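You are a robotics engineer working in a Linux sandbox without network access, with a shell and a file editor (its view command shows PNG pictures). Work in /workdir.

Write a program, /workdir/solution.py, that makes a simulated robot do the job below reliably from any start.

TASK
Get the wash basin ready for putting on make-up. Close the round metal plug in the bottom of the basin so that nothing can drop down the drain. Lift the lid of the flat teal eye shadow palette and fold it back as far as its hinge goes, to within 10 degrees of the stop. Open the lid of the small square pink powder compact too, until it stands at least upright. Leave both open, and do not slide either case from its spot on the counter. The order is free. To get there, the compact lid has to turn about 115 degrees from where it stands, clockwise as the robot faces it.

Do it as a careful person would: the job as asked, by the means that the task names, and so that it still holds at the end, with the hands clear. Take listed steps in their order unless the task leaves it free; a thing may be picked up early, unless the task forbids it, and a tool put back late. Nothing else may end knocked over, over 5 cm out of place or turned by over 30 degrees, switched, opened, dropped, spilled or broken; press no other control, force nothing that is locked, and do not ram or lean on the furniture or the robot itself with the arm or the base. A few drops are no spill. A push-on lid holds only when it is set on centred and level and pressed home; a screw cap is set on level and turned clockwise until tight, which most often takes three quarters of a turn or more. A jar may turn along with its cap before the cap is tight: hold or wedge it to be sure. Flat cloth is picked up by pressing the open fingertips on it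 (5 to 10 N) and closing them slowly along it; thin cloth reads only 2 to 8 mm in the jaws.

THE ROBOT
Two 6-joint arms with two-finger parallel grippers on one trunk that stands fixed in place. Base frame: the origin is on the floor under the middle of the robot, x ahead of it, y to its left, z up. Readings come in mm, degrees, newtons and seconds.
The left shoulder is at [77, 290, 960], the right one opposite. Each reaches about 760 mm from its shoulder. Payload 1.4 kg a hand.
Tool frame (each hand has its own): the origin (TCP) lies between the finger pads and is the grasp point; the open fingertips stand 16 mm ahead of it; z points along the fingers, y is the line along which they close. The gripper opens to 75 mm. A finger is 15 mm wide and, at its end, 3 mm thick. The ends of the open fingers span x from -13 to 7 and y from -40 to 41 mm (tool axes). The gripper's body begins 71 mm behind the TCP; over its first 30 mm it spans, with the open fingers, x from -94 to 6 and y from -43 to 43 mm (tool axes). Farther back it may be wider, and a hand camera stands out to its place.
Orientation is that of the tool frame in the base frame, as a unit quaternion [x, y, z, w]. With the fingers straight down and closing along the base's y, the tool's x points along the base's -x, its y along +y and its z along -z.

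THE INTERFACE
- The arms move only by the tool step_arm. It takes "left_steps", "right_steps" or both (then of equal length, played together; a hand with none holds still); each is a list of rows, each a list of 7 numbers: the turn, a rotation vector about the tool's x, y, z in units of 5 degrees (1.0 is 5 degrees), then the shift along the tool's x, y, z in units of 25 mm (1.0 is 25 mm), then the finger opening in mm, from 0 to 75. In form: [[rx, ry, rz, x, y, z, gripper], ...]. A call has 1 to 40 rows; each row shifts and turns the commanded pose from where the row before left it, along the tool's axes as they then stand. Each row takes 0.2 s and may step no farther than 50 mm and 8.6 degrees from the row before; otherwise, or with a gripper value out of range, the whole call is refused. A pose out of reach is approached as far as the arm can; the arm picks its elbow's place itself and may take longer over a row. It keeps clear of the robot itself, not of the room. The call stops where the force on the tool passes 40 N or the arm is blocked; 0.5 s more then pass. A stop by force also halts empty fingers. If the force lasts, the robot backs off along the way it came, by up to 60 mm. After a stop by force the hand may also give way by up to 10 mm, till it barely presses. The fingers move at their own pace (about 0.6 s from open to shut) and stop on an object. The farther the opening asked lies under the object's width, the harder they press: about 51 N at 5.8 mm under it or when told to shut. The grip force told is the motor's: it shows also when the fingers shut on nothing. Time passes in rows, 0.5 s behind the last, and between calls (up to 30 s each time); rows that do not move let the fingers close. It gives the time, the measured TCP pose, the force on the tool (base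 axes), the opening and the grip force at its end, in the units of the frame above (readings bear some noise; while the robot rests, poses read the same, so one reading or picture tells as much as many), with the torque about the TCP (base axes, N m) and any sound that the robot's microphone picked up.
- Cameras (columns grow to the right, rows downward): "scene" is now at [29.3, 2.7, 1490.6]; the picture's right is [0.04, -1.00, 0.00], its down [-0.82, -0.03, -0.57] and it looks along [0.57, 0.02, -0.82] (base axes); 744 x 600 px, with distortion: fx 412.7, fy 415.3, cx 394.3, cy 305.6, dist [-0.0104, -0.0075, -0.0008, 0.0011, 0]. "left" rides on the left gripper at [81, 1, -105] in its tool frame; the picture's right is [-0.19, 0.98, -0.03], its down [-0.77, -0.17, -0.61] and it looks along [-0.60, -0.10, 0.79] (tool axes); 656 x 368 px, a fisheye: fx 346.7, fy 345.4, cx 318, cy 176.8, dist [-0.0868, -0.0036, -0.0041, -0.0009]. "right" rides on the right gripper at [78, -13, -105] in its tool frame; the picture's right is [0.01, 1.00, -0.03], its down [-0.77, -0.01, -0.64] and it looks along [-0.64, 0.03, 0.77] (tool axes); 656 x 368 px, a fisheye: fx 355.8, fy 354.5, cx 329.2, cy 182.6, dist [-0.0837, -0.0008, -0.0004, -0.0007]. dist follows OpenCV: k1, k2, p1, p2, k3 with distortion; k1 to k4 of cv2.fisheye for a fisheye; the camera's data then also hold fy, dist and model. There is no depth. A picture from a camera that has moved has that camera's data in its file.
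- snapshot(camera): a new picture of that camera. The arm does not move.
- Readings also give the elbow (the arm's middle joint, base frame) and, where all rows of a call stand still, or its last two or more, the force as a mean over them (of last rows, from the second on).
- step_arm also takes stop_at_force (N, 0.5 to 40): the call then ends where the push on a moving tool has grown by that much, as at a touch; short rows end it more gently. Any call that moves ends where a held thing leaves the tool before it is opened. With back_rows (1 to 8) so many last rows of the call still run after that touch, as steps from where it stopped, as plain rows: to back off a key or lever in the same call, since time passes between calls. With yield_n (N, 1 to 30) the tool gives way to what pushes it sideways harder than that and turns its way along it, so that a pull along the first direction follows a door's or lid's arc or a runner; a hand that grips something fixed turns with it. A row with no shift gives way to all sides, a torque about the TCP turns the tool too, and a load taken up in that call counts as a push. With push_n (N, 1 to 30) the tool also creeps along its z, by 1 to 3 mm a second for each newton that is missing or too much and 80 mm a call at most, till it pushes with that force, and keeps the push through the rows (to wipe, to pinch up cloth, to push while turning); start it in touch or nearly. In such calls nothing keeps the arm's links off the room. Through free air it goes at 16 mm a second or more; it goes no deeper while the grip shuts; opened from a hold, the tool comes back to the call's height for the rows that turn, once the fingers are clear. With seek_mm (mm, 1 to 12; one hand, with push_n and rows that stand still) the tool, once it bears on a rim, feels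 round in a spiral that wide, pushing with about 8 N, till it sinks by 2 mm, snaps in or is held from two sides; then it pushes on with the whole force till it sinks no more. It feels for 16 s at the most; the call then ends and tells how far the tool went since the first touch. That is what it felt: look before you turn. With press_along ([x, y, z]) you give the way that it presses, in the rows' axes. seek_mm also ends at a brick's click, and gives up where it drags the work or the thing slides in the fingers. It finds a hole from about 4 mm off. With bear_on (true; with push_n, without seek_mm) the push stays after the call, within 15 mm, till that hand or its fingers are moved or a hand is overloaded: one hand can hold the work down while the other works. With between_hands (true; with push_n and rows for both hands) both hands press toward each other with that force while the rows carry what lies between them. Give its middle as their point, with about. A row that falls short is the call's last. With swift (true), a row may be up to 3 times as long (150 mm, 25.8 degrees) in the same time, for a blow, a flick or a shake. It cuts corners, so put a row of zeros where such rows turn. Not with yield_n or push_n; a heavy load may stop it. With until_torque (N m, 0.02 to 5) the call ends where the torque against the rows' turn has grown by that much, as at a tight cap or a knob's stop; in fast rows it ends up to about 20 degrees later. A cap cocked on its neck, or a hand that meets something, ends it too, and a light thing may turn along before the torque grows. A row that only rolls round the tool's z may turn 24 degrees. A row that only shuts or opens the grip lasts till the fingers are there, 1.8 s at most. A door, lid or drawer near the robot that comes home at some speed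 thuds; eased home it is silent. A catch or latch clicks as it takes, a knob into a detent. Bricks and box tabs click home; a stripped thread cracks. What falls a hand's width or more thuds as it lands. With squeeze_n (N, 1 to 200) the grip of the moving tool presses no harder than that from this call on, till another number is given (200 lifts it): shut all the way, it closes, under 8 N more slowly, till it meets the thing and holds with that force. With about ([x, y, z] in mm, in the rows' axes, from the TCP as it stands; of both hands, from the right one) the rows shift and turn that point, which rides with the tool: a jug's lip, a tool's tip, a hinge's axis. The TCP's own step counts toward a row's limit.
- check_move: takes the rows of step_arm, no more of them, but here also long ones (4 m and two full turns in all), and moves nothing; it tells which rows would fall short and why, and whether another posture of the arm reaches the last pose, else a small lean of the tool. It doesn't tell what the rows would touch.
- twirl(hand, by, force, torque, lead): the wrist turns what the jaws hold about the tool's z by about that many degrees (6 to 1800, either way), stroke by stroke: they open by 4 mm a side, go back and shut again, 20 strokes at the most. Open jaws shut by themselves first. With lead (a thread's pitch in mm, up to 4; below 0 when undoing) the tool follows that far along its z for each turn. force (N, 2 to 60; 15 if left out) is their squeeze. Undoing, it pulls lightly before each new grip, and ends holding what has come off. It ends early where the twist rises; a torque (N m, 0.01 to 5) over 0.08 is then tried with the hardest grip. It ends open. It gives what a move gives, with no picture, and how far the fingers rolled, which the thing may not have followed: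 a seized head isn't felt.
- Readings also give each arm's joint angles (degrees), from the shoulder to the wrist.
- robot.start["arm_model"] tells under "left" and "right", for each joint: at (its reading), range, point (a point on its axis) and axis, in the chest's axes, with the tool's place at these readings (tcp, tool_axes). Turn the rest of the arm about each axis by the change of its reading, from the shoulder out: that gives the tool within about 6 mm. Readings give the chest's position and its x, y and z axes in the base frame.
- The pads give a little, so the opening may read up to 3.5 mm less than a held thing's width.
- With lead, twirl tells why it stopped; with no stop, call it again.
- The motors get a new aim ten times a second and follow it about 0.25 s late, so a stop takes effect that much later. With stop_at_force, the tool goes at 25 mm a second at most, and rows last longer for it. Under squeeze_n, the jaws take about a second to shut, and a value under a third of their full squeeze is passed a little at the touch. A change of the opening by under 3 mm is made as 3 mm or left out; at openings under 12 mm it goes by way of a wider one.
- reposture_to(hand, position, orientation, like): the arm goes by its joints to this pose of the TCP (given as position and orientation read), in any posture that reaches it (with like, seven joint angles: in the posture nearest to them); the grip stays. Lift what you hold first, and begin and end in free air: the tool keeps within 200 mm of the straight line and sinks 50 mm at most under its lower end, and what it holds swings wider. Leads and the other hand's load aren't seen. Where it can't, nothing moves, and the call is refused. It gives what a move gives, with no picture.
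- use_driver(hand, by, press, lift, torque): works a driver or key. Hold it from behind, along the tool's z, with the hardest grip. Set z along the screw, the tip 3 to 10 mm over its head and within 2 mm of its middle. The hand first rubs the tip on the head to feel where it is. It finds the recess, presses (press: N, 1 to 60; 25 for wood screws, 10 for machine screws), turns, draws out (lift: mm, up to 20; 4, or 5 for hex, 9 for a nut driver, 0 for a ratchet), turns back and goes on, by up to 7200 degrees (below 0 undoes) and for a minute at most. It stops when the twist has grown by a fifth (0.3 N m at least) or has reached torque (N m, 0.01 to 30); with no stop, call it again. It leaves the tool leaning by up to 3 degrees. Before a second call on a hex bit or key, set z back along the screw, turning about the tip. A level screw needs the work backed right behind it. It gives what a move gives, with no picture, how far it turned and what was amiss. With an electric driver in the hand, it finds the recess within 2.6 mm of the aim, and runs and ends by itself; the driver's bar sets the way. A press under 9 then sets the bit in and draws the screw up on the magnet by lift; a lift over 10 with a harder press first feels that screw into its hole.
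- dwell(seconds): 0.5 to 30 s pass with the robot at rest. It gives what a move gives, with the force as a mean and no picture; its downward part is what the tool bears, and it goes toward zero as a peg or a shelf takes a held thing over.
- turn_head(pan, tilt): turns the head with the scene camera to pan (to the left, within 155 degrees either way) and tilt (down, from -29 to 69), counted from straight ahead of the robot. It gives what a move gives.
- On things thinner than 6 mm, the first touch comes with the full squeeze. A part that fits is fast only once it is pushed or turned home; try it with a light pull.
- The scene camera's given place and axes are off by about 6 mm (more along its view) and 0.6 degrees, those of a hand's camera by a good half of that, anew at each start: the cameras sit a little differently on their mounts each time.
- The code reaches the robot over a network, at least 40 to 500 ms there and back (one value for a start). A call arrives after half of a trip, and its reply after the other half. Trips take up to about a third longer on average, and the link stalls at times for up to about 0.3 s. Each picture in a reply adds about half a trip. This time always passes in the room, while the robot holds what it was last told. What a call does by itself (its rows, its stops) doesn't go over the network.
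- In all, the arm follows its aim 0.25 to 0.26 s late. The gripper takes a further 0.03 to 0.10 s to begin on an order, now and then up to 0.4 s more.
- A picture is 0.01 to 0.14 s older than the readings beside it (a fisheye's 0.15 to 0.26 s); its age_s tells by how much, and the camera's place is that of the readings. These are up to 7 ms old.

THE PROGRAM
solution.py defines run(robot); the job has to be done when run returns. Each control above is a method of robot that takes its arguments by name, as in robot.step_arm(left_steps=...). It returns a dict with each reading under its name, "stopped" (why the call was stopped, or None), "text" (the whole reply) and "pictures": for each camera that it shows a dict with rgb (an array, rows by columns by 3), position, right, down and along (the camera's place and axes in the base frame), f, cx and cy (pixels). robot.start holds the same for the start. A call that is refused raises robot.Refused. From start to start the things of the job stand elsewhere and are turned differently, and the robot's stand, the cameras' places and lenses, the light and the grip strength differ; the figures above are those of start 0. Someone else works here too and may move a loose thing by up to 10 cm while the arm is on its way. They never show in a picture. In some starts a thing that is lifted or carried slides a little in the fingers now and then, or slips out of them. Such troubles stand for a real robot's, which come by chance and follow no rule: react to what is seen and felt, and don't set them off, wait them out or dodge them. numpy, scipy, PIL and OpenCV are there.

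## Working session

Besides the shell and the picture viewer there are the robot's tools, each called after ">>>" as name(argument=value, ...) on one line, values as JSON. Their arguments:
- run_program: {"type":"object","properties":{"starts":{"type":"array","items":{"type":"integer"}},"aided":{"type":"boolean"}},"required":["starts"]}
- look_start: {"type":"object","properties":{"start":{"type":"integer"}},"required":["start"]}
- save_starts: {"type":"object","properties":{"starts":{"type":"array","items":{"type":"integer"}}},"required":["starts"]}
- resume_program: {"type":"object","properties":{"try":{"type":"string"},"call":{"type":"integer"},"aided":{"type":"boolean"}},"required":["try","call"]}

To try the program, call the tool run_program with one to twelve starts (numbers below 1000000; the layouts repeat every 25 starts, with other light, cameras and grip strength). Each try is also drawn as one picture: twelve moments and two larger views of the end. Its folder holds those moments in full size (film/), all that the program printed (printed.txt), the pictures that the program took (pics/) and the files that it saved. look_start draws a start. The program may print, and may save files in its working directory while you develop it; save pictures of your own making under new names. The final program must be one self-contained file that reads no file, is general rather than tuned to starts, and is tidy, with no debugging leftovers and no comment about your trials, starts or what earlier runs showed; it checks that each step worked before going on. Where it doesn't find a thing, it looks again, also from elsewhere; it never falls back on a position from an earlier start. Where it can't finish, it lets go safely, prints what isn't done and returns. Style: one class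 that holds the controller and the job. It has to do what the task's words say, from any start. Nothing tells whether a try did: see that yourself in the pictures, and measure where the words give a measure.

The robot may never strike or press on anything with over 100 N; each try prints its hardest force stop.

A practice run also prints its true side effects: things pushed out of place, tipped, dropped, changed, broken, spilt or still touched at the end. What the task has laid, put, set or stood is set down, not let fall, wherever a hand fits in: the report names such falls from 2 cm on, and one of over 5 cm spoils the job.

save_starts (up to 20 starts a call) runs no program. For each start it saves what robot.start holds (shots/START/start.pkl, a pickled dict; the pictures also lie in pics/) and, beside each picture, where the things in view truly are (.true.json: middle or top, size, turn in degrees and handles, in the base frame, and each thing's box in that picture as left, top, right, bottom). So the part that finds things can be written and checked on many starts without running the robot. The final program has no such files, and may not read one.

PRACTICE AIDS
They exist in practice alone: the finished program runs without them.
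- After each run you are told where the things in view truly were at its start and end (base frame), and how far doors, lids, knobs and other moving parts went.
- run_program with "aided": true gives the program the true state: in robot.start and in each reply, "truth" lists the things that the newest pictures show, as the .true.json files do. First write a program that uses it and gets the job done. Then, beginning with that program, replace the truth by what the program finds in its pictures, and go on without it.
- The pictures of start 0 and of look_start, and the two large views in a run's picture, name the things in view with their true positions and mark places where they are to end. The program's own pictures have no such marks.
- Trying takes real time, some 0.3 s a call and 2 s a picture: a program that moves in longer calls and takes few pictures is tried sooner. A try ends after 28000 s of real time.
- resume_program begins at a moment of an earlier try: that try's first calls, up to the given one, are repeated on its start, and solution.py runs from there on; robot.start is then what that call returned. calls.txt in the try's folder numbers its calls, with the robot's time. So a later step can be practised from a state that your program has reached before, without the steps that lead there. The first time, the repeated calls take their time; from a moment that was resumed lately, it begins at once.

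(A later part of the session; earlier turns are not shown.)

View /workdir/runs/116_start323/film.png

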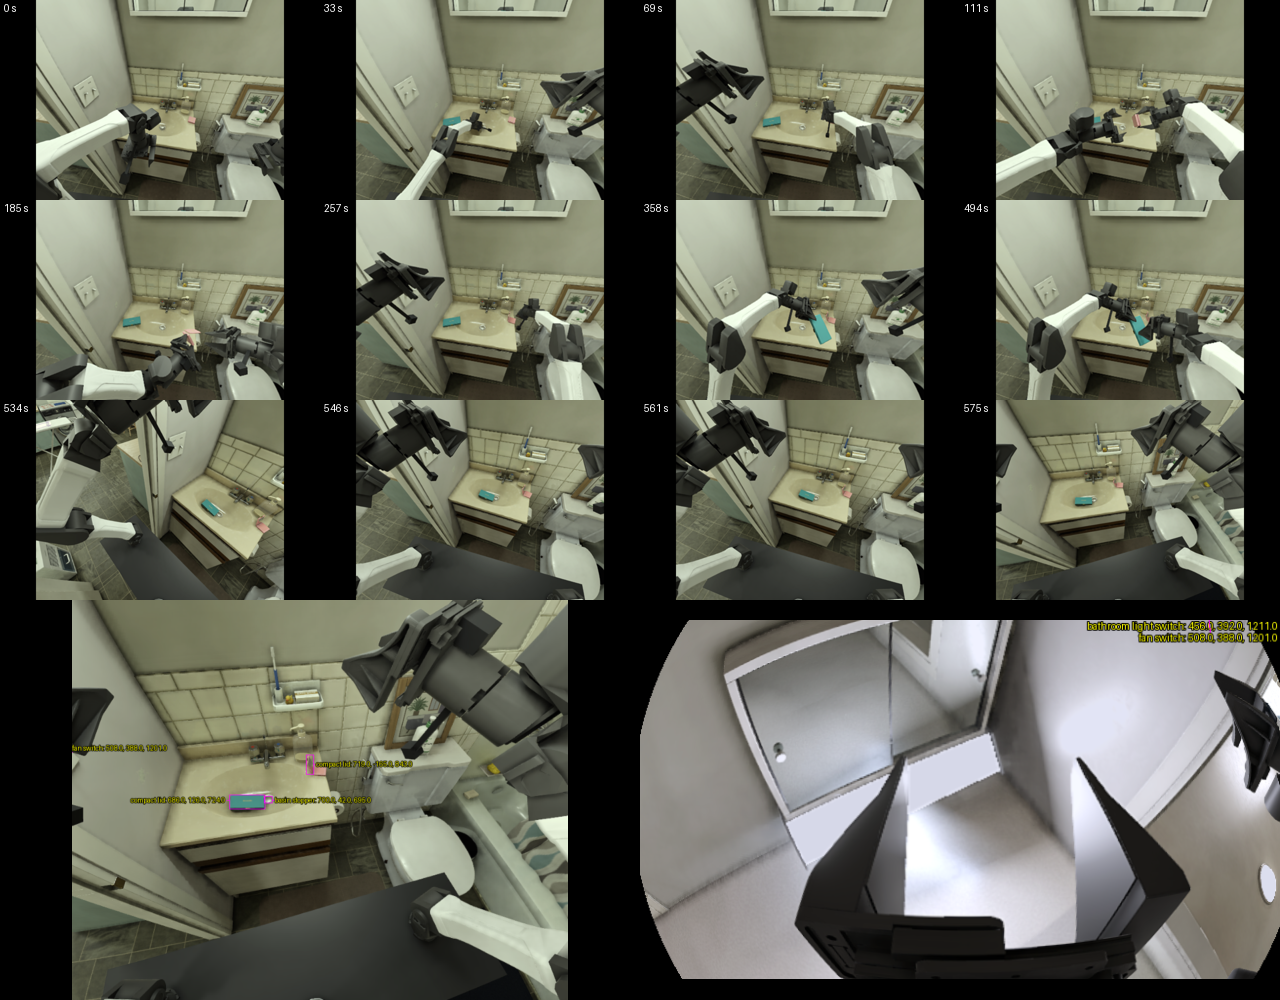

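View /workdir/runs/116_start325/film.png

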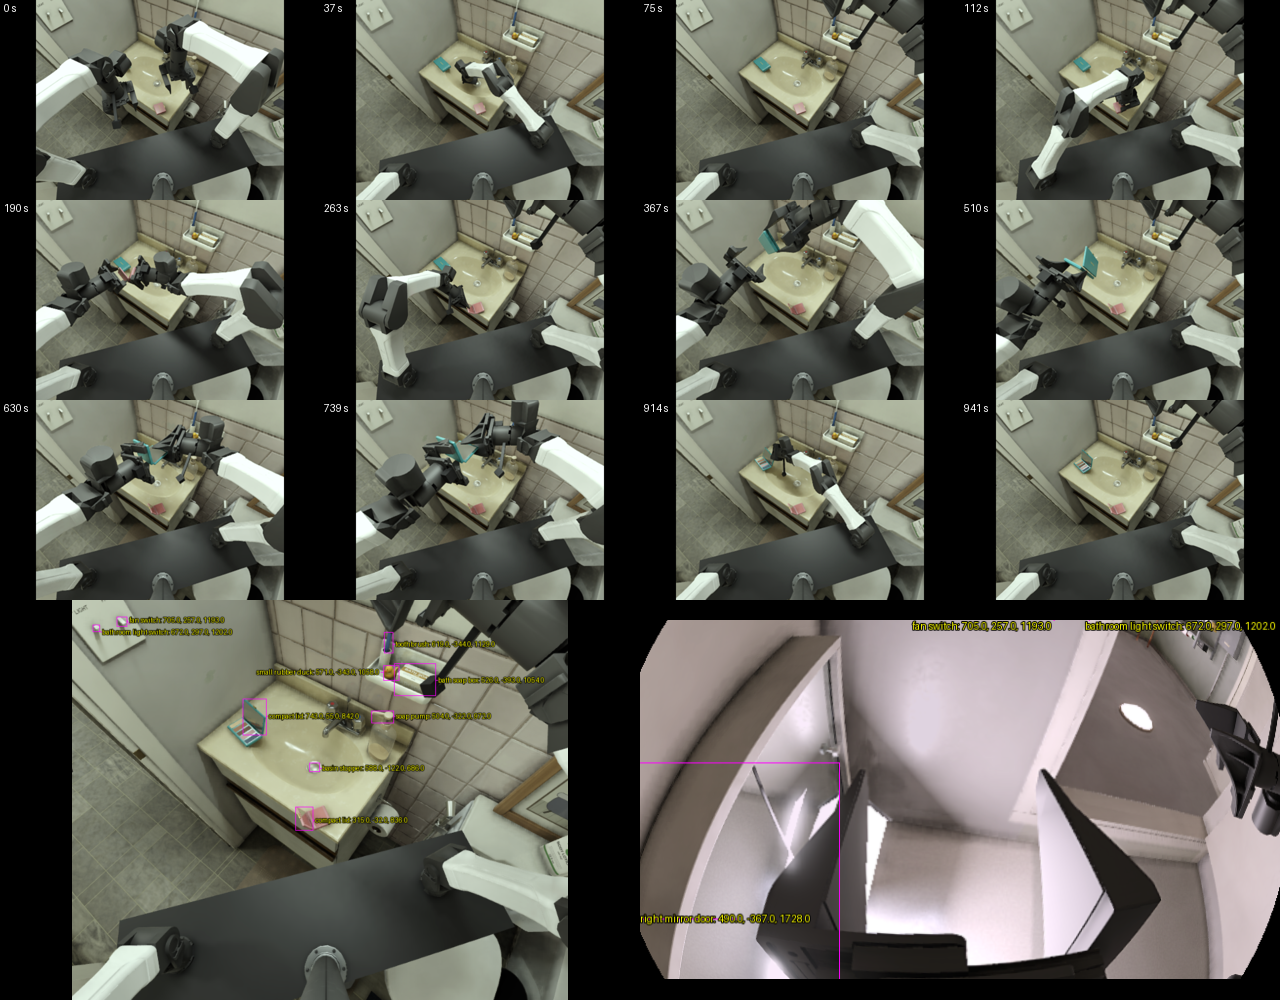

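```bash
cd /workdir; cat src/e_case.py
```

```text
    # ---- gripping a case

    @staticmethod
    def lifting_grips(case):
        if case.kind == "compact":
            choices = [(0, 0, X), (0, 0, Y)]
        else:
            end = CASE_SIZE[case.kind][0] * case.scale / 2 - 10
            choices = product([side * x for x in (30, 42, end) for side in (-1, 1)], (-8, -4, 0, 4, 8), [Y])
        grips = []
        for (x, roll, across), lean, side, deepest in product(choices, range(-60, 61, 4), (1, -1), (12, 9)):
            depth = deepest + abs(lean) / 20 - 1.1 * abs(roll)
            if depth > 5:
                grip = edge_grip(case, x, lean, side, depth, roll=roll, across=across)
                grips.append(changed(grip, cost=grip.cost + 0.5 * abs(roll) + 14 - depth))
        return grips

    def corner_grips(self, case):
        """Pinches on a corner that hangs over the bowl. Their ways end where the lower finger is still sure of room."""
        corners, grips = np.array(list(product((-1, 1), (-1, 1), [0]))), []
        for choice in product(corners, (9, 13, 17, 21, 25), range(-60, 61, 10), (4, 8, 12, 16), (1, -1)):
            grip = corner_grip(case, *choice)
            tip = apply(inverse(self.room) @ case.frame, grip.under)
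            inside = 200 * (1 - np.linalg.norm((tip[:2] - BOWL_MIDDLE) / BOWL_RIM))
            if inside > 0:
                grip.way.append(pose(np.clip(16 - inside, 0, choice[1] - 6) * grip.normal) @ grip.frame)
                grips.append(changed(grip, cost=grip.cost + 2 * max(0, 15 - inside)))
        return grips

    @staticmethod
    def lid_places(case):
        end = CASE_SIZE[case.kind][0] * case.scale / 2 - 12
        places = (0,) if case.kind == "compact" else (0, -end / 2, end / 2, -end, end)
        return product(places, range(-70, 71, 5), (1, -1))

    def setting_grips(self, case):
        """Pinches on the lid's faces for setting the case down, each with the lid at some angle to the counter."""
        upright = 6 if case.kind == "compact" else 25
        stances = {130: 28, STOP + TIPPED: 0, 103: upright, 88: 30, 75: 32, 62: 35, 53: 38, 45: 45}  # angle: cost
        grips = [face_grip(case, *place, stance) for place in self.lid_places(case) for stance in stances]
        return [changed(grip, cost=grip.cost + stances[grip.lid],
                        later=[standing(changed(case, lid=grip.lid), grip.lid, max(0, STOP - grip.lid)) @ grip.frame])
                for grip in grips]

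    def folding_grips(self, case):
        places = [place for place in self.lid_places(case) if abs(place[0]) < 35]
        pushes = product(places, (6, 12, 18, 26, 34)) if case.kind == "palette" else ()
        spreads = product(places, (33, 38, 44, 50, 56, 63, 70))
        return [lid_spread(case, *way) for way in spreads] + [lid_push(case, *way) for way in pushes]

    @staticmethod
    def passing_grips(held, up):
        """Pinches on the lid (up = 1) or on the base of a held case that keep clear of the holder's fingers."""
        def pinch(x, lean, side):
            grip = edge_grip(held, x, lean, side, depth, up, roll)
            return changed(grip, cost=grip.cost + 3 * max(0, 9 - finger_gap(grip.frame, inverse(held.frame))))

        if up < 0:
            places, depth, roll = (-18, 18, -21, 21), 8 * held.scale, 0.7
        else:
            places, depth, roll = ((-22, 22, -34, 34), 6.5, 2) if held.kind == "palette" else ((0,), 7, -2)
        return [min((pinch(x, lean, side) for x in places), key=lambda grip: grip.cost)
                for lean, side in product((-34, -17, 17, 34), (1, -1))]

    def best_grip(self, frame, grips, hands=HANDS):
        """The hand and the grip that suit a case in this pose best; without any, the score is minus infinity."""
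        best = SimpleNamespace(score=-np.inf)
        for grip, hand in product(sorted(grips, key=lambda grip: grip.cost), hands):
            postures = [joints_for(hand, frame @ tool) for tool in (grip.frame, *grip.later[-1:])]
            slack = min(self.slack(q) for q in postures)
            score = min(slack, 25) - 2 * max(0, 14 - slack) - grip.cost
            if slack > 3 and score > best.score:
                gap = min(self.clearance(hand, q) for q in (*postures, joints_for(hand, frame @ grip.way[0])))
                score -= max(0, 35 - gap) + 5 * max(0, 19 - gap)
                in_reach = (self.slack(joints_for(hand, frame @ tool)) > 2 for tool in grip.way)
                if gap > 0 and score > best.score and all(in_reach):
                    best = changed(grip, hand=hand, score=score)
        return best

    def approach(self, case, grip, any_lid=False):
        """Follows a grip's way in, steering by the hand's camera. Returns the case as last seen."""
        def placed(tool):
            swing = case.lid * (case.lid > NEARLY_SHUT) - grip.lid if grip.part in ("lid", "faces") else 0
            return case.frame @ lid_swing(case, swing) @ tool

        def missing(tool):
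            return apply(inverse(placed(tool)) @ self.tool(hand), TIP) - TIP

        if grip.score == -np.inf:
            raise RuntimeError(f"the {case.kind} is out of the fingers' reach")
        hand, planned, tight = grip.hand, case, grip.span * case.scale > TIGHT
        self.opening[hand] = 75.0
        start = inverse(case.frame) @ self.aside(hand, case.frame @ stand_off(case, grip))
        self.travel(hand, self.posture(hand, case.frame @ start))
        case = self.track(hand, case, FAR, least=0.25 if case.lid else 0.4, any_lid=any_lid)
        self.held = {holder: with_lid(held, case.lid) for holder, held in self.held.items()}
        if self.held and abs(case.lid - grip.lid) > 20:
            raise RuntimeError("the lid doesn't stand as expected")
        self.homes.setdefault(case.kind, planned)
        if tight:
            self.open_wide(hand)
        self.opening[hand] = grip.opening
        outward = grip.normal @ grip.frame[:3, :3]
        self.exits[hand] = outward + unit(EYE - TIP)
        for share in (0.2, 0.65) if grip.rise > 10 else (0, 0.3, 0.65):
            self.settle(hand, placed((1 - share) * start + share * grip.way[0]), tries=2, within=4, mm=15)
            case = self.track(hand, case, AT_REST)
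        self.untouched = self.seen, case
        resting, way, index, again = case, [*grip.way, grip.way[-1]], 0, False
        for _ in range(len(way) + 13):
            target = placed(way[index])
            along = unit(np.cross(target[:3, 1], target[:3, :3] @ outward))
            target[:3, 3] += along * np.clip((apply(self.tool(hand), TIP) - apply(target, TIP)) @ along, -1, 1)
            self.settle(hand, target, tries=3, mm=4)
            case = self.track(hand, case, NEAR if tight and self.held else AT_REST, least=0 if index else 0.18)
            if tight and not self.held and np.hypot(*twist(inverse(resting.frame) @ case.frame)[:2]) > 8:
                raise RuntimeError(f"the {case.kind} tips under the fingers")
            if tight and index >= len(way) - 2 and missing(way[index]) @ outward > 2.5:
                self.press_on(hand, case.frame[:3, :3] @ grip.normal * (-6 if self.held else -8))
                case = self.track(hand, case, NEAR, least=0)
            miss = missing(way[index])
            caught = grip.span > 0 and miss @ outward > 5.5 and not (tight and 2 < index < len(way) - 2)
            if caught and again:
                index, again = 0, False
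            else:
                again = caught or (not again and index == 0 and np.linalg.norm(miss * [1, 2, 1]) > 6)
                index += not again
            if index >= len(way) - (np.linalg.norm(miss) < 3):
                return case
        if tight and self.by_corner():  # more pushing would work the case out of the holder's pinch
            self.give_up(f"the {case.kind} is too wide for the jaws")
        raise RuntimeError(f"the {hand} fingers don't get round the {case.kind}")

    def seize_corner(self, case, grip):
        """Slides on as far as the bowl lets, pinches, and rises until the case lies flat between the jaws."""
        self.settle(grip.hand, case.frame @ grip.frame, tries=1, mm=2, stop_at_force=18)
        self.grip(grip.hand, 0, squeeze_n=20)
        held, _ = clamped(changed(case, frame=inverse(self.tool(grip.hand)) @ case.frame, grip=grip), 0)
        self.move(grip.hand, pose(30 * Z) @ self.aim[grip.hand], mm=5)
        return changed(case, frame=self.tool(grip.hand) @ held.frame)

    def pinch(self, grip, width, out=0):
        """Shuts the jaws gently on about this width, after drawing them out by so much. Returns the width felt."""
        if out:
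            self.grip(grip.hand, grip.opening)
            self.settle(grip.hand, self.tool(grip.hand) @ pose(out * unit(self.exits[grip.hand])), tries=2, mm=4)
        return self.grip(grip.hand, max(0, width - 9), squeeze_n=20) + 0.4

    def gauge(self, case, grip):
        """Feels for the depth at which the jaws have the case's full width. Returns the case in its true size."""
        expected, measured = grip.span * case.scale, bool(self.held) and not self.by_corner()
        width, on_edges = self.pinch(grip, expected), grip.part in ("lid", "base")
        if width < expected - 6 and grip.part != "corner":
            width = self.pinch(grip, expected, -6)
        elif measured and width > expected + 2.5:  # on the other hand's fingers
            width = self.pinch(grip, expected, 4)
        elif measured and on_edges and width < expected - 1.5:  # either on the rim, or the case is smaller and nearer
            out = np.linalg.norm(EYE - TIP) * (1 - width / expected)
            if abs(self.pinch(grip, expected, out) - width) < 1:
                expected, measured = width, False
            else:
                width = self.pinch(grip, expected, -out - 3)
        if abs(width - expected) > 2.5 + 0.04 * expected * (not measured):
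            raise RuntimeError(f"the {grip.hand} hand has missed the {case.kind}")
        return rescaled(self.seen, case, width / grip.span) if on_edges and not measured else case

    def seize(self, case, grip):
        case, hand = self.gauge(case, grip), grip.hand
        width = self.grip(hand, 0, squeeze_n=200)
        if width < grip.span * case.scale / 2:
            raise RuntimeError(f"the {hand} fingers have slipped off the {case.kind}")
        self.held[hand] = changed(case, frame=inverse(self.tool(hand)) @ case.frame, grip=grip, width=width)
        return self.review(hand)

    def take(self, case, grip, any_lid=False):
        """Pinches the case. Returns where it stood before it was touched, as this arm reads it."""
        case = self.approach(case, grip, any_lid)
        held = self.seize(self.seize_corner(case, grip) if grip.part == "corner" else case, grip)
        return rescaled(*self.untouched, held.scale).frame

    def review(self, hand, swing=3):
        """Looks how the case lies in the hand. Only a hand on the lid's faces sees how far it is open."""
        held = self.held[hand]
        if held.grip.part == "corner":  # the camera sees only the case's edge
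            return held
        if held.grip.part == "faces":
            self.held[hand], spread = clamped(held, swing)
            case = self.track(hand, self.carried(hand), spread, least=0)
        else:
            case = changed(self.track(hand, self.carried(hand), NEAR, least=0), lid=held.lid)
        if case.support > 0.3:
            self.held[hand] = changed(case, frame=inverse(self.tool(hand)) @ case.frame)
        return self.held[hand]

    def by_corner(self):
        return any(held.grip.part == "corner" for held in self.held.values())

    def carried(self, hand):
        return changed(self.held[hand], frame=self.tool(hand) @ self.held[hand].frame)

    def release(self, hand):
        """Lets go of what the hand holds, if anything, and draws the fingers away from the work."""
        self.grip(hand, self.held.pop(hand).grip.opening if hand in self.held else 75)
        self.withdraw(hand)

    def withdraw(self, hand):
        if hand in self.exits:
            away = self.aside(hand, self.aim[hand] @ pose(70 * unit(self.exits.pop(hand))))
            self.move(hand, *[chain(hand, self.posture(hand, tool))[0] for tool in self.line(hand, away, mm=10)])

    def lift(self, hand, height=40):
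        start, aim = self.tool(hand), self.aim[hand]
        self.move(hand, pose(50 * Z) @ aim, mm=5)
        if self.tool(hand)[2, 3] < start[2, 3] + 12:
            self.move(hand, aim)
            self.release(hand)
            raise RuntimeError("the case doesn't come off the counter")
        self.move(hand, self.aside(hand, pose((height - 30) * Z) @ self.aim[hand] @ pose(-20 * Z)), mm=10)

    def set_down(self, hand, spot, stance):
        """Stands the case on a spot, front edge first and its lid at this angle to the counter, and lets go."""
        def over(height, droop=0):
            return pose(height * Z) @ spot @ standing(held, stance, droop) @ inverse(held.frame)

        held = self.held[hand]
        above = over(42, max(0, held.lid - stance)) @ pose(30 * unit(EYE - TIP))
        self.travel(hand, self.posture(hand, self.aside(hand, above)))
        held = self.review(hand, swing=12 + (STOP - held.lid) / 3)
        pivot, droop = apply(held.frame, hinge(held)), max(0, held.lid - stance)
        self.settle(hand, over(14, droop), pivot)
        for angle in np.arange(droop, 10, -12):
            self.settle(hand, over(2, angle), pivot, tries=1, mm=3)
        for check in (held.grip.part == "faces", False):
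            for height in (-3, -9, -15):
                self.settle(hand, over(height), pivot, tries=1, mm=2)
                if apply(self.tool(hand), pivot)[2] > apply(over(height), pivot)[2] + 3.5:
                    break
            error = self.misplacement(held, stance) if check else np.zeros(6)
            if np.linalg.norm(error) < 8:
                break
            spot = spot @ nudge(0.9 * error)
            self.settle(hand, over(8), pivot, tries=2, mm=3)
        self.lids[held.kind] = min(stance, held.lid, STOP)
        self.release(hand)

    def misplacement(self, held, stance):
        """The shift and turn that would bring a case, still held but down, to its spot, if the head can see it."""
        home = self.off_wall(self.homes[held.kind])
        frame = home.frame @ lid_swing(home, max(0, stance - held.lid))
        case = self.track("scene", changed(home, frame=frame, lid=min(stance, held.lid)), ON_COUNTER, least=0)
        error = inverse(case.frame) @ frame
        return np.r_[error[:3, 3], twist(error)] * [1, 1, 0, 0, 0, 1] * (case.support > 0.4)

    # ---- working with both hands

    def meeting(self, holder, held, grips, swing):
        """The other hand's best grip on a held case, with the posture in which the holder offers it."""
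        hand = OTHER[holder]
        now = np.r_[self.joints(holder), self.joints(hand)]

        def stations(grip):
            hold, half = inverse(held.frame), lid_swing(held, swing / 2)
            away = pose(35 * grip.normal) @ grip.frame @ pose(35 * unit(EYE - TIP))
            return [(hold, grip.frame), (inverse(half) @ hold, half @ grip.frame),
                    (hold, stand_off(held, grip)), (inverse(half) @ hold, half @ away)]

        def merit(frame, index, floor):
            score = -grips[index].cost - from_box(frame[:3, 3], [320, -150, 980], [450, 150, 1200])
            score -= 60 * (held.lid > 30) * max(0, -0.1 - (frame @ turn(X, -swing / 2))[2, 2])
            postures, ease = [], 30
            for side, tool in zip((holder, hand) * 4, np.concatenate(tools[index])):
                q = joints_for(side, frame @ tool)
                ease = min(ease, self.slack(q), 82 - abs(q[4] - 90), 165 - q[2])
                postures.append((side, q))
                if score + 1.5 * ease < floor:
                    return -np.inf
            score += 1.5 * ease - 0.02 * np.abs(np.r_[postures[0][1], postures[1][1]] - now).sum()
            if score > floor:
                gap = min(sphere_gap(self.spheres(*a), self.spheres(*b)) for a, b in zip(postures[::2], postures[1::2]))
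                score += min(0, gap - 25) + min(0, *(self.clearance(*item) - 50 for item in postures))
            return score

        tools, found = [stations(grip) for grip in grips], [(-100, pose(), 0)] * 4
        for rotation in Rotation.random(2500, self.chance).as_matrix():
            frame = pose(self.chance.uniform([330, -120, 990], [440, 120, 1180]), rotation)
            found += [(merit(frame, index, found[3][0]), frame, index) for index in range(len(grips))]
            found = sorted(found, key=lambda item: -item[0])[:4]
        for size, rank in product(np.linspace(1, 0.2, 150), range(4)):
            score, frame, index = found[rank]
            frame = nudge(size * self.chance.normal(size=6) * np.repeat([20, 10], 3), frame[:3, 3]) @ frame
            found[rank] = max(found[rank], (merit(frame, index, score), frame, index), key=lambda item: item[0])
        score, frame, index = max(found, key=lambda item: item[0])
        return changed(grips[index], hand=hand, score=score, offer=joints_for(holder, frame @ inverse(held.frame)))

    def base_grips(self, held, setting):
        """Pinches on the base, the dearer the worse the other hand can reach the lid's faces later on."""
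        grips, faces = self.passing_grips(held, -1), [face_grip(held, *setting.place, AJAR)]
        for grip in grips:
            ajar = changed(held, frame=inverse(grip.frame), lid=AJAR)
            grip.cost += max(0, 20 - self.meeting(OTHER[setting.hand], ajar, faces, STOP - AJAR).score)
        return grips

    def join(self, holder, grips, swing=0, any_lid=False):
        """The free hand takes one of these grips on the case that the holder has."""
        grip = self.meeting(holder, self.held[holder], grips, swing)
        if grip.score + grip.cost < -15:
            raise RuntimeError("the hands find no place to meet")
        self.travel(grip.hand, PARKED)
        self.travel(holder, grip.offer)
        self.review(holder)
        self.take(self.carried(holder), grip, any_lid)

    def unfold(self, upper, angle):
        """Turns the lid, which the upper hand holds, and the base apart until they stand at this angle."""
        paths, half = {}, (angle - self.held[upper].lid) / 2
        for hand, held in self.held.items():
            swings = np.linspace(0, half if hand == upper else -half, 20)
            paths[hand] = [self.aim[hand] @ held.frame @ lid_swing(held, swing) @ inverse(held.frame)
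                           for swing in swings]
        if self.follow(paths):
            raise RuntimeError("the hands were stopped while turning the lid")
        self.held = {hand: with_lid(held, angle) for hand, held in self.held.items()}

    def free_lid(self, lower, out):
        """Takes the base anew, square and so much less deep, since fingers that reach up to the lid keep it shut."""
        case, grip = self.carried(lower), self.held.pop(lower).grip
        self.grip(lower, grip.opening)
        case = self.track(lower, case, AT_REST, least=0)
        self.settle(lower, case.frame @ pose(out * grip.normal) @ grip.frame, tries=3, mm=4)
        self.seize(self.track(lower, case, AT_REST, least=0), grip)

    def next_hold(self, setting, troubles):
        """Gives the base to the lower hand, and turns the lid farther with a new grip of the upper one."""
        upper, lower, unsure = setting.hand, OTHER[setting.hand], troubles > 0
        if lower not in self.held:
            self.release(lower)
            held = self.review(upper)
            self.join(upper, self.base_grips(held, setting), any_lid=unsure and held.grip.part != "corner")
            if deepest_finger(self.held[lower]) > BASE_TOP + 2:
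                self.free_lid(lower, 0)
        self.release(upper)
        held = self.review(lower)
        if held.lid < 35:
            self.join(lower, self.passing_grips(held, 1), AJAR - held.lid, unsure)
            if troubles > 1 and not self.held[upper].lid:
                self.free_lid(lower, 1.5)
            self.unfold(upper, AJAR)
            for squeeze in (6, 200):  # seats the base anew, so that no strain is left to shut the lid
                self.grip(lower, 0, squeeze_n=squeeze)
        else:
            self.join(lower, [face_grip(held, *setting.place, held.lid)], STOP - held.lid, unsure)
            self.unfold(upper, STOP - 2)

    def open_in_hands(self, setting):
        """Opens the lifted case between the hands, until the one that is to set it down carries it by the lid."""
        upper, troubles = setting.hand, 0
        for _ in range(18):
            try:
                self.next_hold(setting, troubles)
                troubles = 0
            except RuntimeError as trouble:
                troubles += 1
                if troubles > 7 or not self.held:
                    raise
                print(f"Trying again, as {trouble}.")
            if upper in self.held and self.held[upper].grip.part == "faces":
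                self.release(OTHER[upper])
                return self.travel(OTHER[upper], PARKED)
        raise RuntimeError("the hands don't get the lid open")
```

```bash
cd /workdir; head -3 runs/116_start325/calls.txt | cut -c1-200; ls runs/116_start325/pics | tail -3; awk '$2>500 && $2<600' runs/116_start325/calls.txt | cut -c1-150 | head -70
```

```text
1 2.5 s step_arm
2 2.6 s snapshot
3 2.8 s snapshot
612_scene.png
620_scene.json
620_scene.png
308 501.3 s step_arm
309 502.4 s step_arm
310 503.4 s step_arm
311 504.5 s step_arm
312 506.6 s step_arm
313 506.7 s snapshot
314 510.2 s step_arm
315 513.9 s step_arm
316 514.1 s snapshot
317 517.5 s step_arm
318 517.6 s snapshot
319 521.2 s step_arm
320 522.6 s step_arm
321 522.8 s snapshot
322 524.8 s step_arm
323 524.9 s snapshot
324 526.9 s step_arm
325 527.0 s snapshot
326 529.6 s step_arm
327 531.1 s step_arm
328 531.2 s snapshot
329 534.1 s step_arm
330 535.6 s step_arm
331 535.8 s snapshot
332 537.9 s step_arm
333 538.1 s snapshot
334 540.9 s step_arm
335 542.1 s step_arm
336 543.6 s step_arm
337 545.3 s step_arm
338 547.9 s step_arm
339 549.4 s step_arm
340 551.6 s step_arm
341 551.8 s snapshot
342 555.7 s step_arm
343 557.0 s step_arm
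344 557.2 s snapshot
345 560.6 s step_arm
346 560.7 s snapshot
347 565.1 s step_arm
348 565.2 s snapshot
349 567.2 s step_arm
350 568.7 s step_arm
351 568.8 s snapshot
352 570.8 s step_arm
353 572.2 s step_arm
354 572.4 s snapshot
355 574.7 s step_arm
356 576.2 s step_arm
357 577.7 s step_arm
358 577.8 s snapshot
359 580.8 s step_arm
360 582.2 s step_arm
361 583.7 s step_arm
362 583.8 s snapshot
363 585.6 s step_arm
364 587.1 s step_arm
365 588.5 s step_arm
366 588.7 s snapshot
367 591.8 s step_arm
368 593.1 s step_arm
369 594.7 s step_arm
370 596.2 s step_arm
371 598.7 s step_arm
```

```bash
cd /workdir; cat src/b_ways.py; cat dev/ps.py
```

```text
# ---- grips and pushes, in a case's frame

def bowl_depth(places):
    """How far at the least the bowl lies below the counter at places that are counted from the plug."""
    return PLUG_DEPTH * np.maximum(0, 1 - (((places - BOWL_MIDDLE) / (BOWL_RIM - 25)) ** 2).sum(-1)) ** 0.75


def case_spheres(case):
    """Spheres (x, y, z, radius) that cover a case."""
    x, y = np.divide(CASE_SIZE[case.kind], 2) - 12
    base = np.array(list(product(np.linspace(-x, x, 4), (-y, y), [10]))) * case.scale
    return np.c_[apply(case.frame, np.vstack([base, apply(lid_swing(case, case.lid), base)])), np.full(16, 18)]


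def finger_gap(first, second):
    """Distance between the fingers of two tool poses, as seen along the case's depth."""
    if abs(second[2, 1]) > 0.9:  # jaws on a corner take up that end of the case
        return 45 - (apply(first, FINGER_SHAPE)[:, 0] * np.sign(second[0, 3])).max()
    if abs(first[:3, 1] @ second[:3, 1]) < 0.5:
        return np.inf
    shapes = [apply(tool, FINGER_SHAPE)[:, [0, 2]] for tool in (first, second)]
    normals = unit(np.vstack([np.roll(shape, 1, 0) - shape for shape in shapes])) @ [[0, 1], [-1, 0]]
    a, b = (shape @ normals.T for shape in shapes)
    return np.maximum(a.min(0) - b.max(0), b.min(0) - a.max(0)).max()


def deepest_finger(held):
    """How far up the unscaled case the fingers reach that hold its base."""
    tips = TIP + np.array(list(product((-5, 6), (-held.width / 2, held.width / 2), [0])))
    return apply(inverse(held.frame), tips)[:, 2].max() / held.scale


def astride(point, lean, side, up=1, across=Y):
    """Tool pose with the jaws across a level axis and the deepest corner of the fingertips at a point's height."""
    along = np.cross(across, Z)
    rotation = axes(np.sin(np.radians(lean)) * along - up * np.cos(np.radians(lean)) * Z, side * along)
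    return pose(point - rotation @ TIP + up * 5.5 * abs(rotation[2, 0]) * Z, rotation)


def edge_grip(case, x, lean, side, depth, up=1, roll=0, across=Y):
    """A pinch on two opposite edges of the shut case, from above (up = 1) or from below.

    With a roll above 0 the rear finger reaches deeper; depth is that of the other one. Where the
    jaws barely fit, the way brings the deeper finger to its edge first.
    """
    length = CASE_SIZE[case.kind] @ across[:2]
    span = length + TAB_LENGTH * (up > 0 and abs(x) < 5) * across[1]
    spare, along, lead = 75 - span * case.scale, np.cross(across, Z), -1 if roll < 0 else 1
    full = depth + span * np.sin(np.radians(abs(roll)))
    edge = case.scale * (length / 2 if lead > 0 else span - length / 2)

    def stage(sunk, gap, tilt):
        tip = x * along - lead * (edge + gap) * across + (LID_TOP * case.scale * (up > 0) - up * sunk) * Z
        return turn(along, up * tilt, tip) @ astride(tip + 37.5 * lead * across, lean, side, up, across)

    way = [stage(-14, spare / 2, roll), stage(full, spare / 2, roll)]
    if spare < 12:
        way[:1] = [stage(-10, 6, 11 * lead), stage(8, 6, 11 * lead), stage(8, -1.5, 11 * lead),
                   stage(max(full, 10), -1.5, roll)]
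    if span * case.scale > TIGHT:
        way[3:] = [stage(3.5 + 1.3 * tilt, -2.5, tilt * lead) for tilt in (6, 3.5, 1.5)]
        way += [stage(6, -1.5, 0), stage(min(full, 9), 0, 0)]
    tab = apply(inverse(way[-1]), list(product((-7.5, 7.5), [0], (13, 17))))[:, [0, 2]].tolist()
    finger = np.float32(FINGER_SHAPE[:, [0, 2]])
    grazes = span == length and max(cv2.pointPolygonTest(finger, corner, True) for corner in tab) > -4
    part = lid_swing(case, case.lid * (up > 0))
    return SimpleNamespace(way=part @ way, frame=part @ way[-1], later=[], normal=up * part[:3, 2], rise=25, span=span,
                           opening=75, part="lid" if up > 0 else "base", lid=case.lid,
                           cost=0.1 * abs(lean) + 0.15 * abs(x) + 100 * grazes * across[1])


def corner_grip(case, corner, bite, heading, slant, side):
    """A pinch on the top and the bottom of a shut case's corner, the fingers slanting down a little."""
    outward, fall = spin(2, np.radians(heading)) @ unit(corner), np.tan(np.radians(slant))
    rotation = axes(-outward - fall * Z, side * np.cross(Z, outward))
    under = (np.r_[CASE_SIZE[case.kind], 0] * case.scale / 2 - 13) * corner - (bite - 13) * outward
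    under[2] = -3 - bite * fall
    frame = pose(under, rotation) @ pose(21 * np.sign(rotation[2, 1]) * Y - TIP)
    way = [pose((bite + back) * outward + up * Z) @ frame for back, up in ((35, 35), (25, -3))]
    return SimpleNamespace(way=way, frame=frame, later=[], normal=outward, rise=25, span=LID_TOP, opening=42,
                           part="corner", lid=0, under=under, cost=0.5 * slant + 0.1 * abs(heading) + 26 - bite)


def face_grip(case, x, lean, side, lid):
    """A pinch on both faces of the lid when it stands at this angle."""
    front = CASE_SIZE[case.kind][1] * case.scale / 2
    edge = lid_swing(case, lid) @ pose([x, front, (HINGE_HEIGHT + LID_TOP) * case.scale / 2], spin(0, -np.pi / 2))
    way = [edge @ astride(-0.7 * front * Z, lean, side) @ pose(back * unit(EYE - TIP)) for back in (25, 0)]
    return SimpleNamespace(way=way, frame=way[-1], later=[], normal=edge[:3, 2], rise=-10, span=LID_TOP - HINGE_HEIGHT,
                           opening=40, part="faces", lid=lid, place=(x, lean, side),
                           cost=0.1 * abs(lean) + 0.3 * abs(x))


def clamped(held, swing):
    """A case in the tool's frame with its lid flat against a jaw, and the changes still open to it."""
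    lid = lid_swing(held, held.lid)
    normal = (held.frame @ lid)[:3, 2]
    frame = nudge(np.r_[ORIGIN, np.degrees(np.cross(normal, Y) * np.sign(normal[1]))]) @ held.frame
    frame[1, 3] -= apply(frame @ lid, Z * (LID_TOP - held.grip.span / 2) * held.scale)[1]

    def about(axis, point):
        return np.r_[np.radians(np.cross(axis, Z * BASE_TOP - point)), axis]

    pinch, spread = inverse(frame)[:3, 3], np.zeros((7, 7))
    spread[:3, :3] = lid[:3, :3] * [3, 3, 0.7]
    spread[:6, 3:6] = np.transpose([about(axis, pinch) for axis in (lid[:3, :3] * [0.5, 0.5, 2]).T])
    spread[:, 6] = np.r_[about(-swing * X, hinge(held)), swing]
    return changed(held, frame=frame), spread


def standing(case, stance, droop):
    """The motion that stands the case's lid at an angle to the counter, the base hanging down to its front edge."""
    front = Y * CASE_SIZE[case.kind][1] * case.scale / 2
    return turn(X, -droop, front) @ lid_swing(case, stance + droop - case.lid)


def in_gap(case, place, stance, radius, angle):
    """The tool with its fingers at an angle to the base and their tips at a radius and angle from the hinge."""
    rotation = face_grip(case, *place, stance).frame[:3, :3]
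    return pose(apply(lid_swing(case, angle), hinge(case) + [place[0], radius, 0]), rotation) @ pose(-TIP)


def lid_spread(case, place, stance):
    """Shut fingertips that come down on the base. As they part, one turns the lid and the other holds the base."""
    depth = CASE_SIZE[case.kind][1] * case.scale
    end, slant = np.radians([STOP + 2 if case.kind == "palette" else STOP - 3, stance])
    sides = np.cos([end - slant, slant]) / np.sin(end)
    span = min(80, (depth - 9) / sides.max())
    out, apart = span * sides[0], spin(0, slant)[:, 2]
    way = [in_gap(case, place, stance, *at)
           for at in ((depth + 18, case.lid / 2), (out + 12, min(25, case.lid / 2)), (out, 0))]
    frame = way[2] = pose(3 * apart + (1.5 + 5.5 * abs(way[2][2, 0])) * Z) @ way[2]
    stroke = (span - 6) * apart
    return SimpleNamespace(way=way, frame=frame, later=[pose(stroke / 2) @ frame], stroke=stroke,
                           normal=Z, rise=15, opening=0, span=0, part="none",
                           cost=0.4 * abs(place[0]) + 0.1 * abs(place[1]) + 0.7 * abs(stance - 56))


def lid_push(case, place, stance):
    """Shut fingertips that push the lid back near its edge, while its own weight keeps the base down."""
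    lever = CASE_SIZE[case.kind][1] * case.scale - 14
    frame, *later = (in_gap(case, place, stance + (STOP - angle) / 4, lever, angle)
                     for angle in np.linspace(case.lid - 13, STOP + 2, 7))
    outside = in_gap(case, place, stance + (STOP + 13 - case.lid) / 4, lever + 32, case.lid / 2)
    return SimpleNamespace(way=[outside, frame], frame=frame, later=later, stroke=None,
                           normal=Z, rise=15, opening=0, span=0, part="none",
                           cost=0.8 * abs(place[0]) + 0.1 * abs(place[1]) + 0.2 * stance + 120)


def rim_pushes(case, degrees):
    """Pushes on a shut case's long sides that turn it by an angle, each about the pivot that friction gives it."""
    half = np.r_[CASE_SIZE[case.kind], 0] * case.scale / 2
    for (share, rub), side in product(((0.8, 0), (0.55, 0.25), (0.3, 0.25)), (1, -1)):
        outward, along = side * Y, -np.sign(degrees) * side * X
        point, force = half * (outward + share * along) + LID_TOP * case.scale * Z, rub * along - outward
        pivot = np.cross(Z, force) * DRAG_RADIUS ** 2 / np.cross(point, force)[2]
        yield SimpleNamespace(point=point, outward=outward, pivot=pivot, degrees=degrees,
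                              motion=turn(Z, degrees, pivot), cost=4)


def side_pushes(push, rotations):
    """Shut fingertips that come down beside the lid's rim and follow the point that they push."""
    points = [apply(turn(Z, angle, push.pivot), push.point) for angle in np.linspace(0, push.degrees, 5)]
    for rotation, depth in product(rotations, (6, 11)):
        fingers, slant = SHUT_FINGERS @ rotation.T, np.degrees(np.arccos(rotation[2] @ unit(EYE - TIP)))
        lowest = fingers[fingers[:, 2].argmin()]
        low = fingers[fingers[:, 2] < lowest[2] + depth - 1]
        touch = low[(low @ push.outward).argmin()]
        tool = pose(-np.r_[touch[:2], lowest[2] + depth], rotation)
        first, *later = (pose(point) @ tool for point in points)
        frame = pose((2 + depth / 3 + 12 * max(0, -rotation[:, 2] @ push.outward)) * push.outward) @ first
        body = apply(tool, BODY_CORNERS)
        grazing = max(0, slant - 72) + max(0, 8 - np.maximum(body @ push.outward, body[:, 2]).min())
        yield SimpleNamespace(way=[pose((depth + 12) * Z) @ frame], frame=frame, later=later,
                              normal=Z, rise=20, opening=0, span=0, part="none",
                              cost=0.3 * (lowest - touch) @ push.outward + 12 - depth + 0.05 * slant + 3 * grazing)


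def stand_off(case, grip):
    """The pose before a grip's way in from which the camera sees the whole case, the fingers well clear of it."""
    start = grip.way[0]
    shifts = np.array(list(product(range(-60, 161, 10), [0], range(-160, 1, 10))), float)
    shifts = shifts[shifts @ start[:3, :3].T @ grip.normal >= grip.rise]
    points = apply(inverse(start), case_spheres(changed(case, frame=np.eye(4)))[:, :3]) - shifts[:, None]
    bearings = np.degrees(np.arctan2(EYE[0] - points[..., 0], points[..., 2] - EYE[2]))
    hidden = np.maximum(0, np.abs(bearings - 38) - 18).mean(1)
    near = np.maximum(0, 65 - np.linalg.norm((points - TIP)[..., ::2], axis=-1).min(1))
    return start @ pose(shifts[np.argmin(40 * hidden + 10 * near + np.linalg.norm(shifts, axis=1))])
import sys,glob,os,cv2,numpy as np
d=glob.glob('/workdir/runs/'+sys.argv[1])[0];cols=int(sys.argv[2]);ims=[]
P={int(os.path.basename(p).split('_')[0]):p for p in glob.glob(d+'/pics/*.png')}
ns=[]
for a in sys.argv[3:]:
    if '-' in a: lo,hi=map(int,a.split('-'));ns+=[n for n in sorted(P) if lo<=n<=hi]
    else: ns.append(int(a))
w=1600//cols;h=w*368//656
for n in ns:
    im=cv2.resize(cv2.imread(P[n]),(w,h),interpolation=cv2.INTER_AREA);cv2.putText(im,os.path.basename(P[n])[:-4],(3,14),0,.5,(0,0,255),1);ims.append(im)
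while len(ims)%cols: ims.append(ims[0]*0)
cv2.imwrite('/workdir/dev/t.png',np.vstack([np.hstack(ims[i:i+cols]) for i in range(0,len(ims),cols)]))
```

```bash
cd /workdir; cat runs/116_start325/pics/620_scene.json | head -c 600; echo; ls runs/116_start325/pics | grep png | awk -F_ '$1>335 && $1<560' | sed 's/.png//;s/_right/r/;s/_left/l/;s/_scene/s/' | tr '\n' ' '; echo; awk '$2>505 && $2<890 && $4=="snapshot"{printf "%s ",$1}' runs/116_start325/calls.txt; tail -3 runs/116_start325/calls.txt
```

```text
{"position": [17.7, -16.4, 1480.9], "right": [-0.2489, -0.9685, 0.0], "down": [-0.863, 0.2218, -0.4539], "along": [0.4396, -0.113, -0.8911], "f": 374.6, "cx": 381.8, "cy": 305.6, "fy": 375.1, "dist": [-0.0092, -0.0017, -0.0011, 0.0013, 0], "model": "radial", "age_s": 0.014}
338r 342r 345r 351l 355l 357r 360r 362r 364r 367r 370r 373r 381l 384l 386r 388r 392r 395r 399r 403r 407r 416l 419l 421r 423r 425r 427r 431r 435r 439r 447l 450l 452r 455r 458r 461r 465r 469r 473r 477r 486l 489l 491r 494r 496r 498r 502r 507r 511r 519l 522l 524r 526r 528r 531r 533r 536r 540r 548l 551l 553r 557r 559r 
313 316 318 321 323 325 328 331 333 341 344 346 348 351 354 358 362 366 374 377 379 381 383 385 389 392 396 404 407 409 411 414 417 421 425 429 433 441 444 446 449 451 453 457 461 465 473 476 478 480 482 484 486 489 493 501 504 506 509 511 513 515 517 521 529 532 534 536 538 540 544 547 571 938.1 s step_arm
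572 939.4 s step_arm
573 940.7 s step_arm
```

```bash
cd /workdir; python dev/ps.py 116_start325 4 355 357 360 362 364 367 370 373 386 395 399 403 407 439 477 511 553 559 561-585
```

```text
(no output)
```

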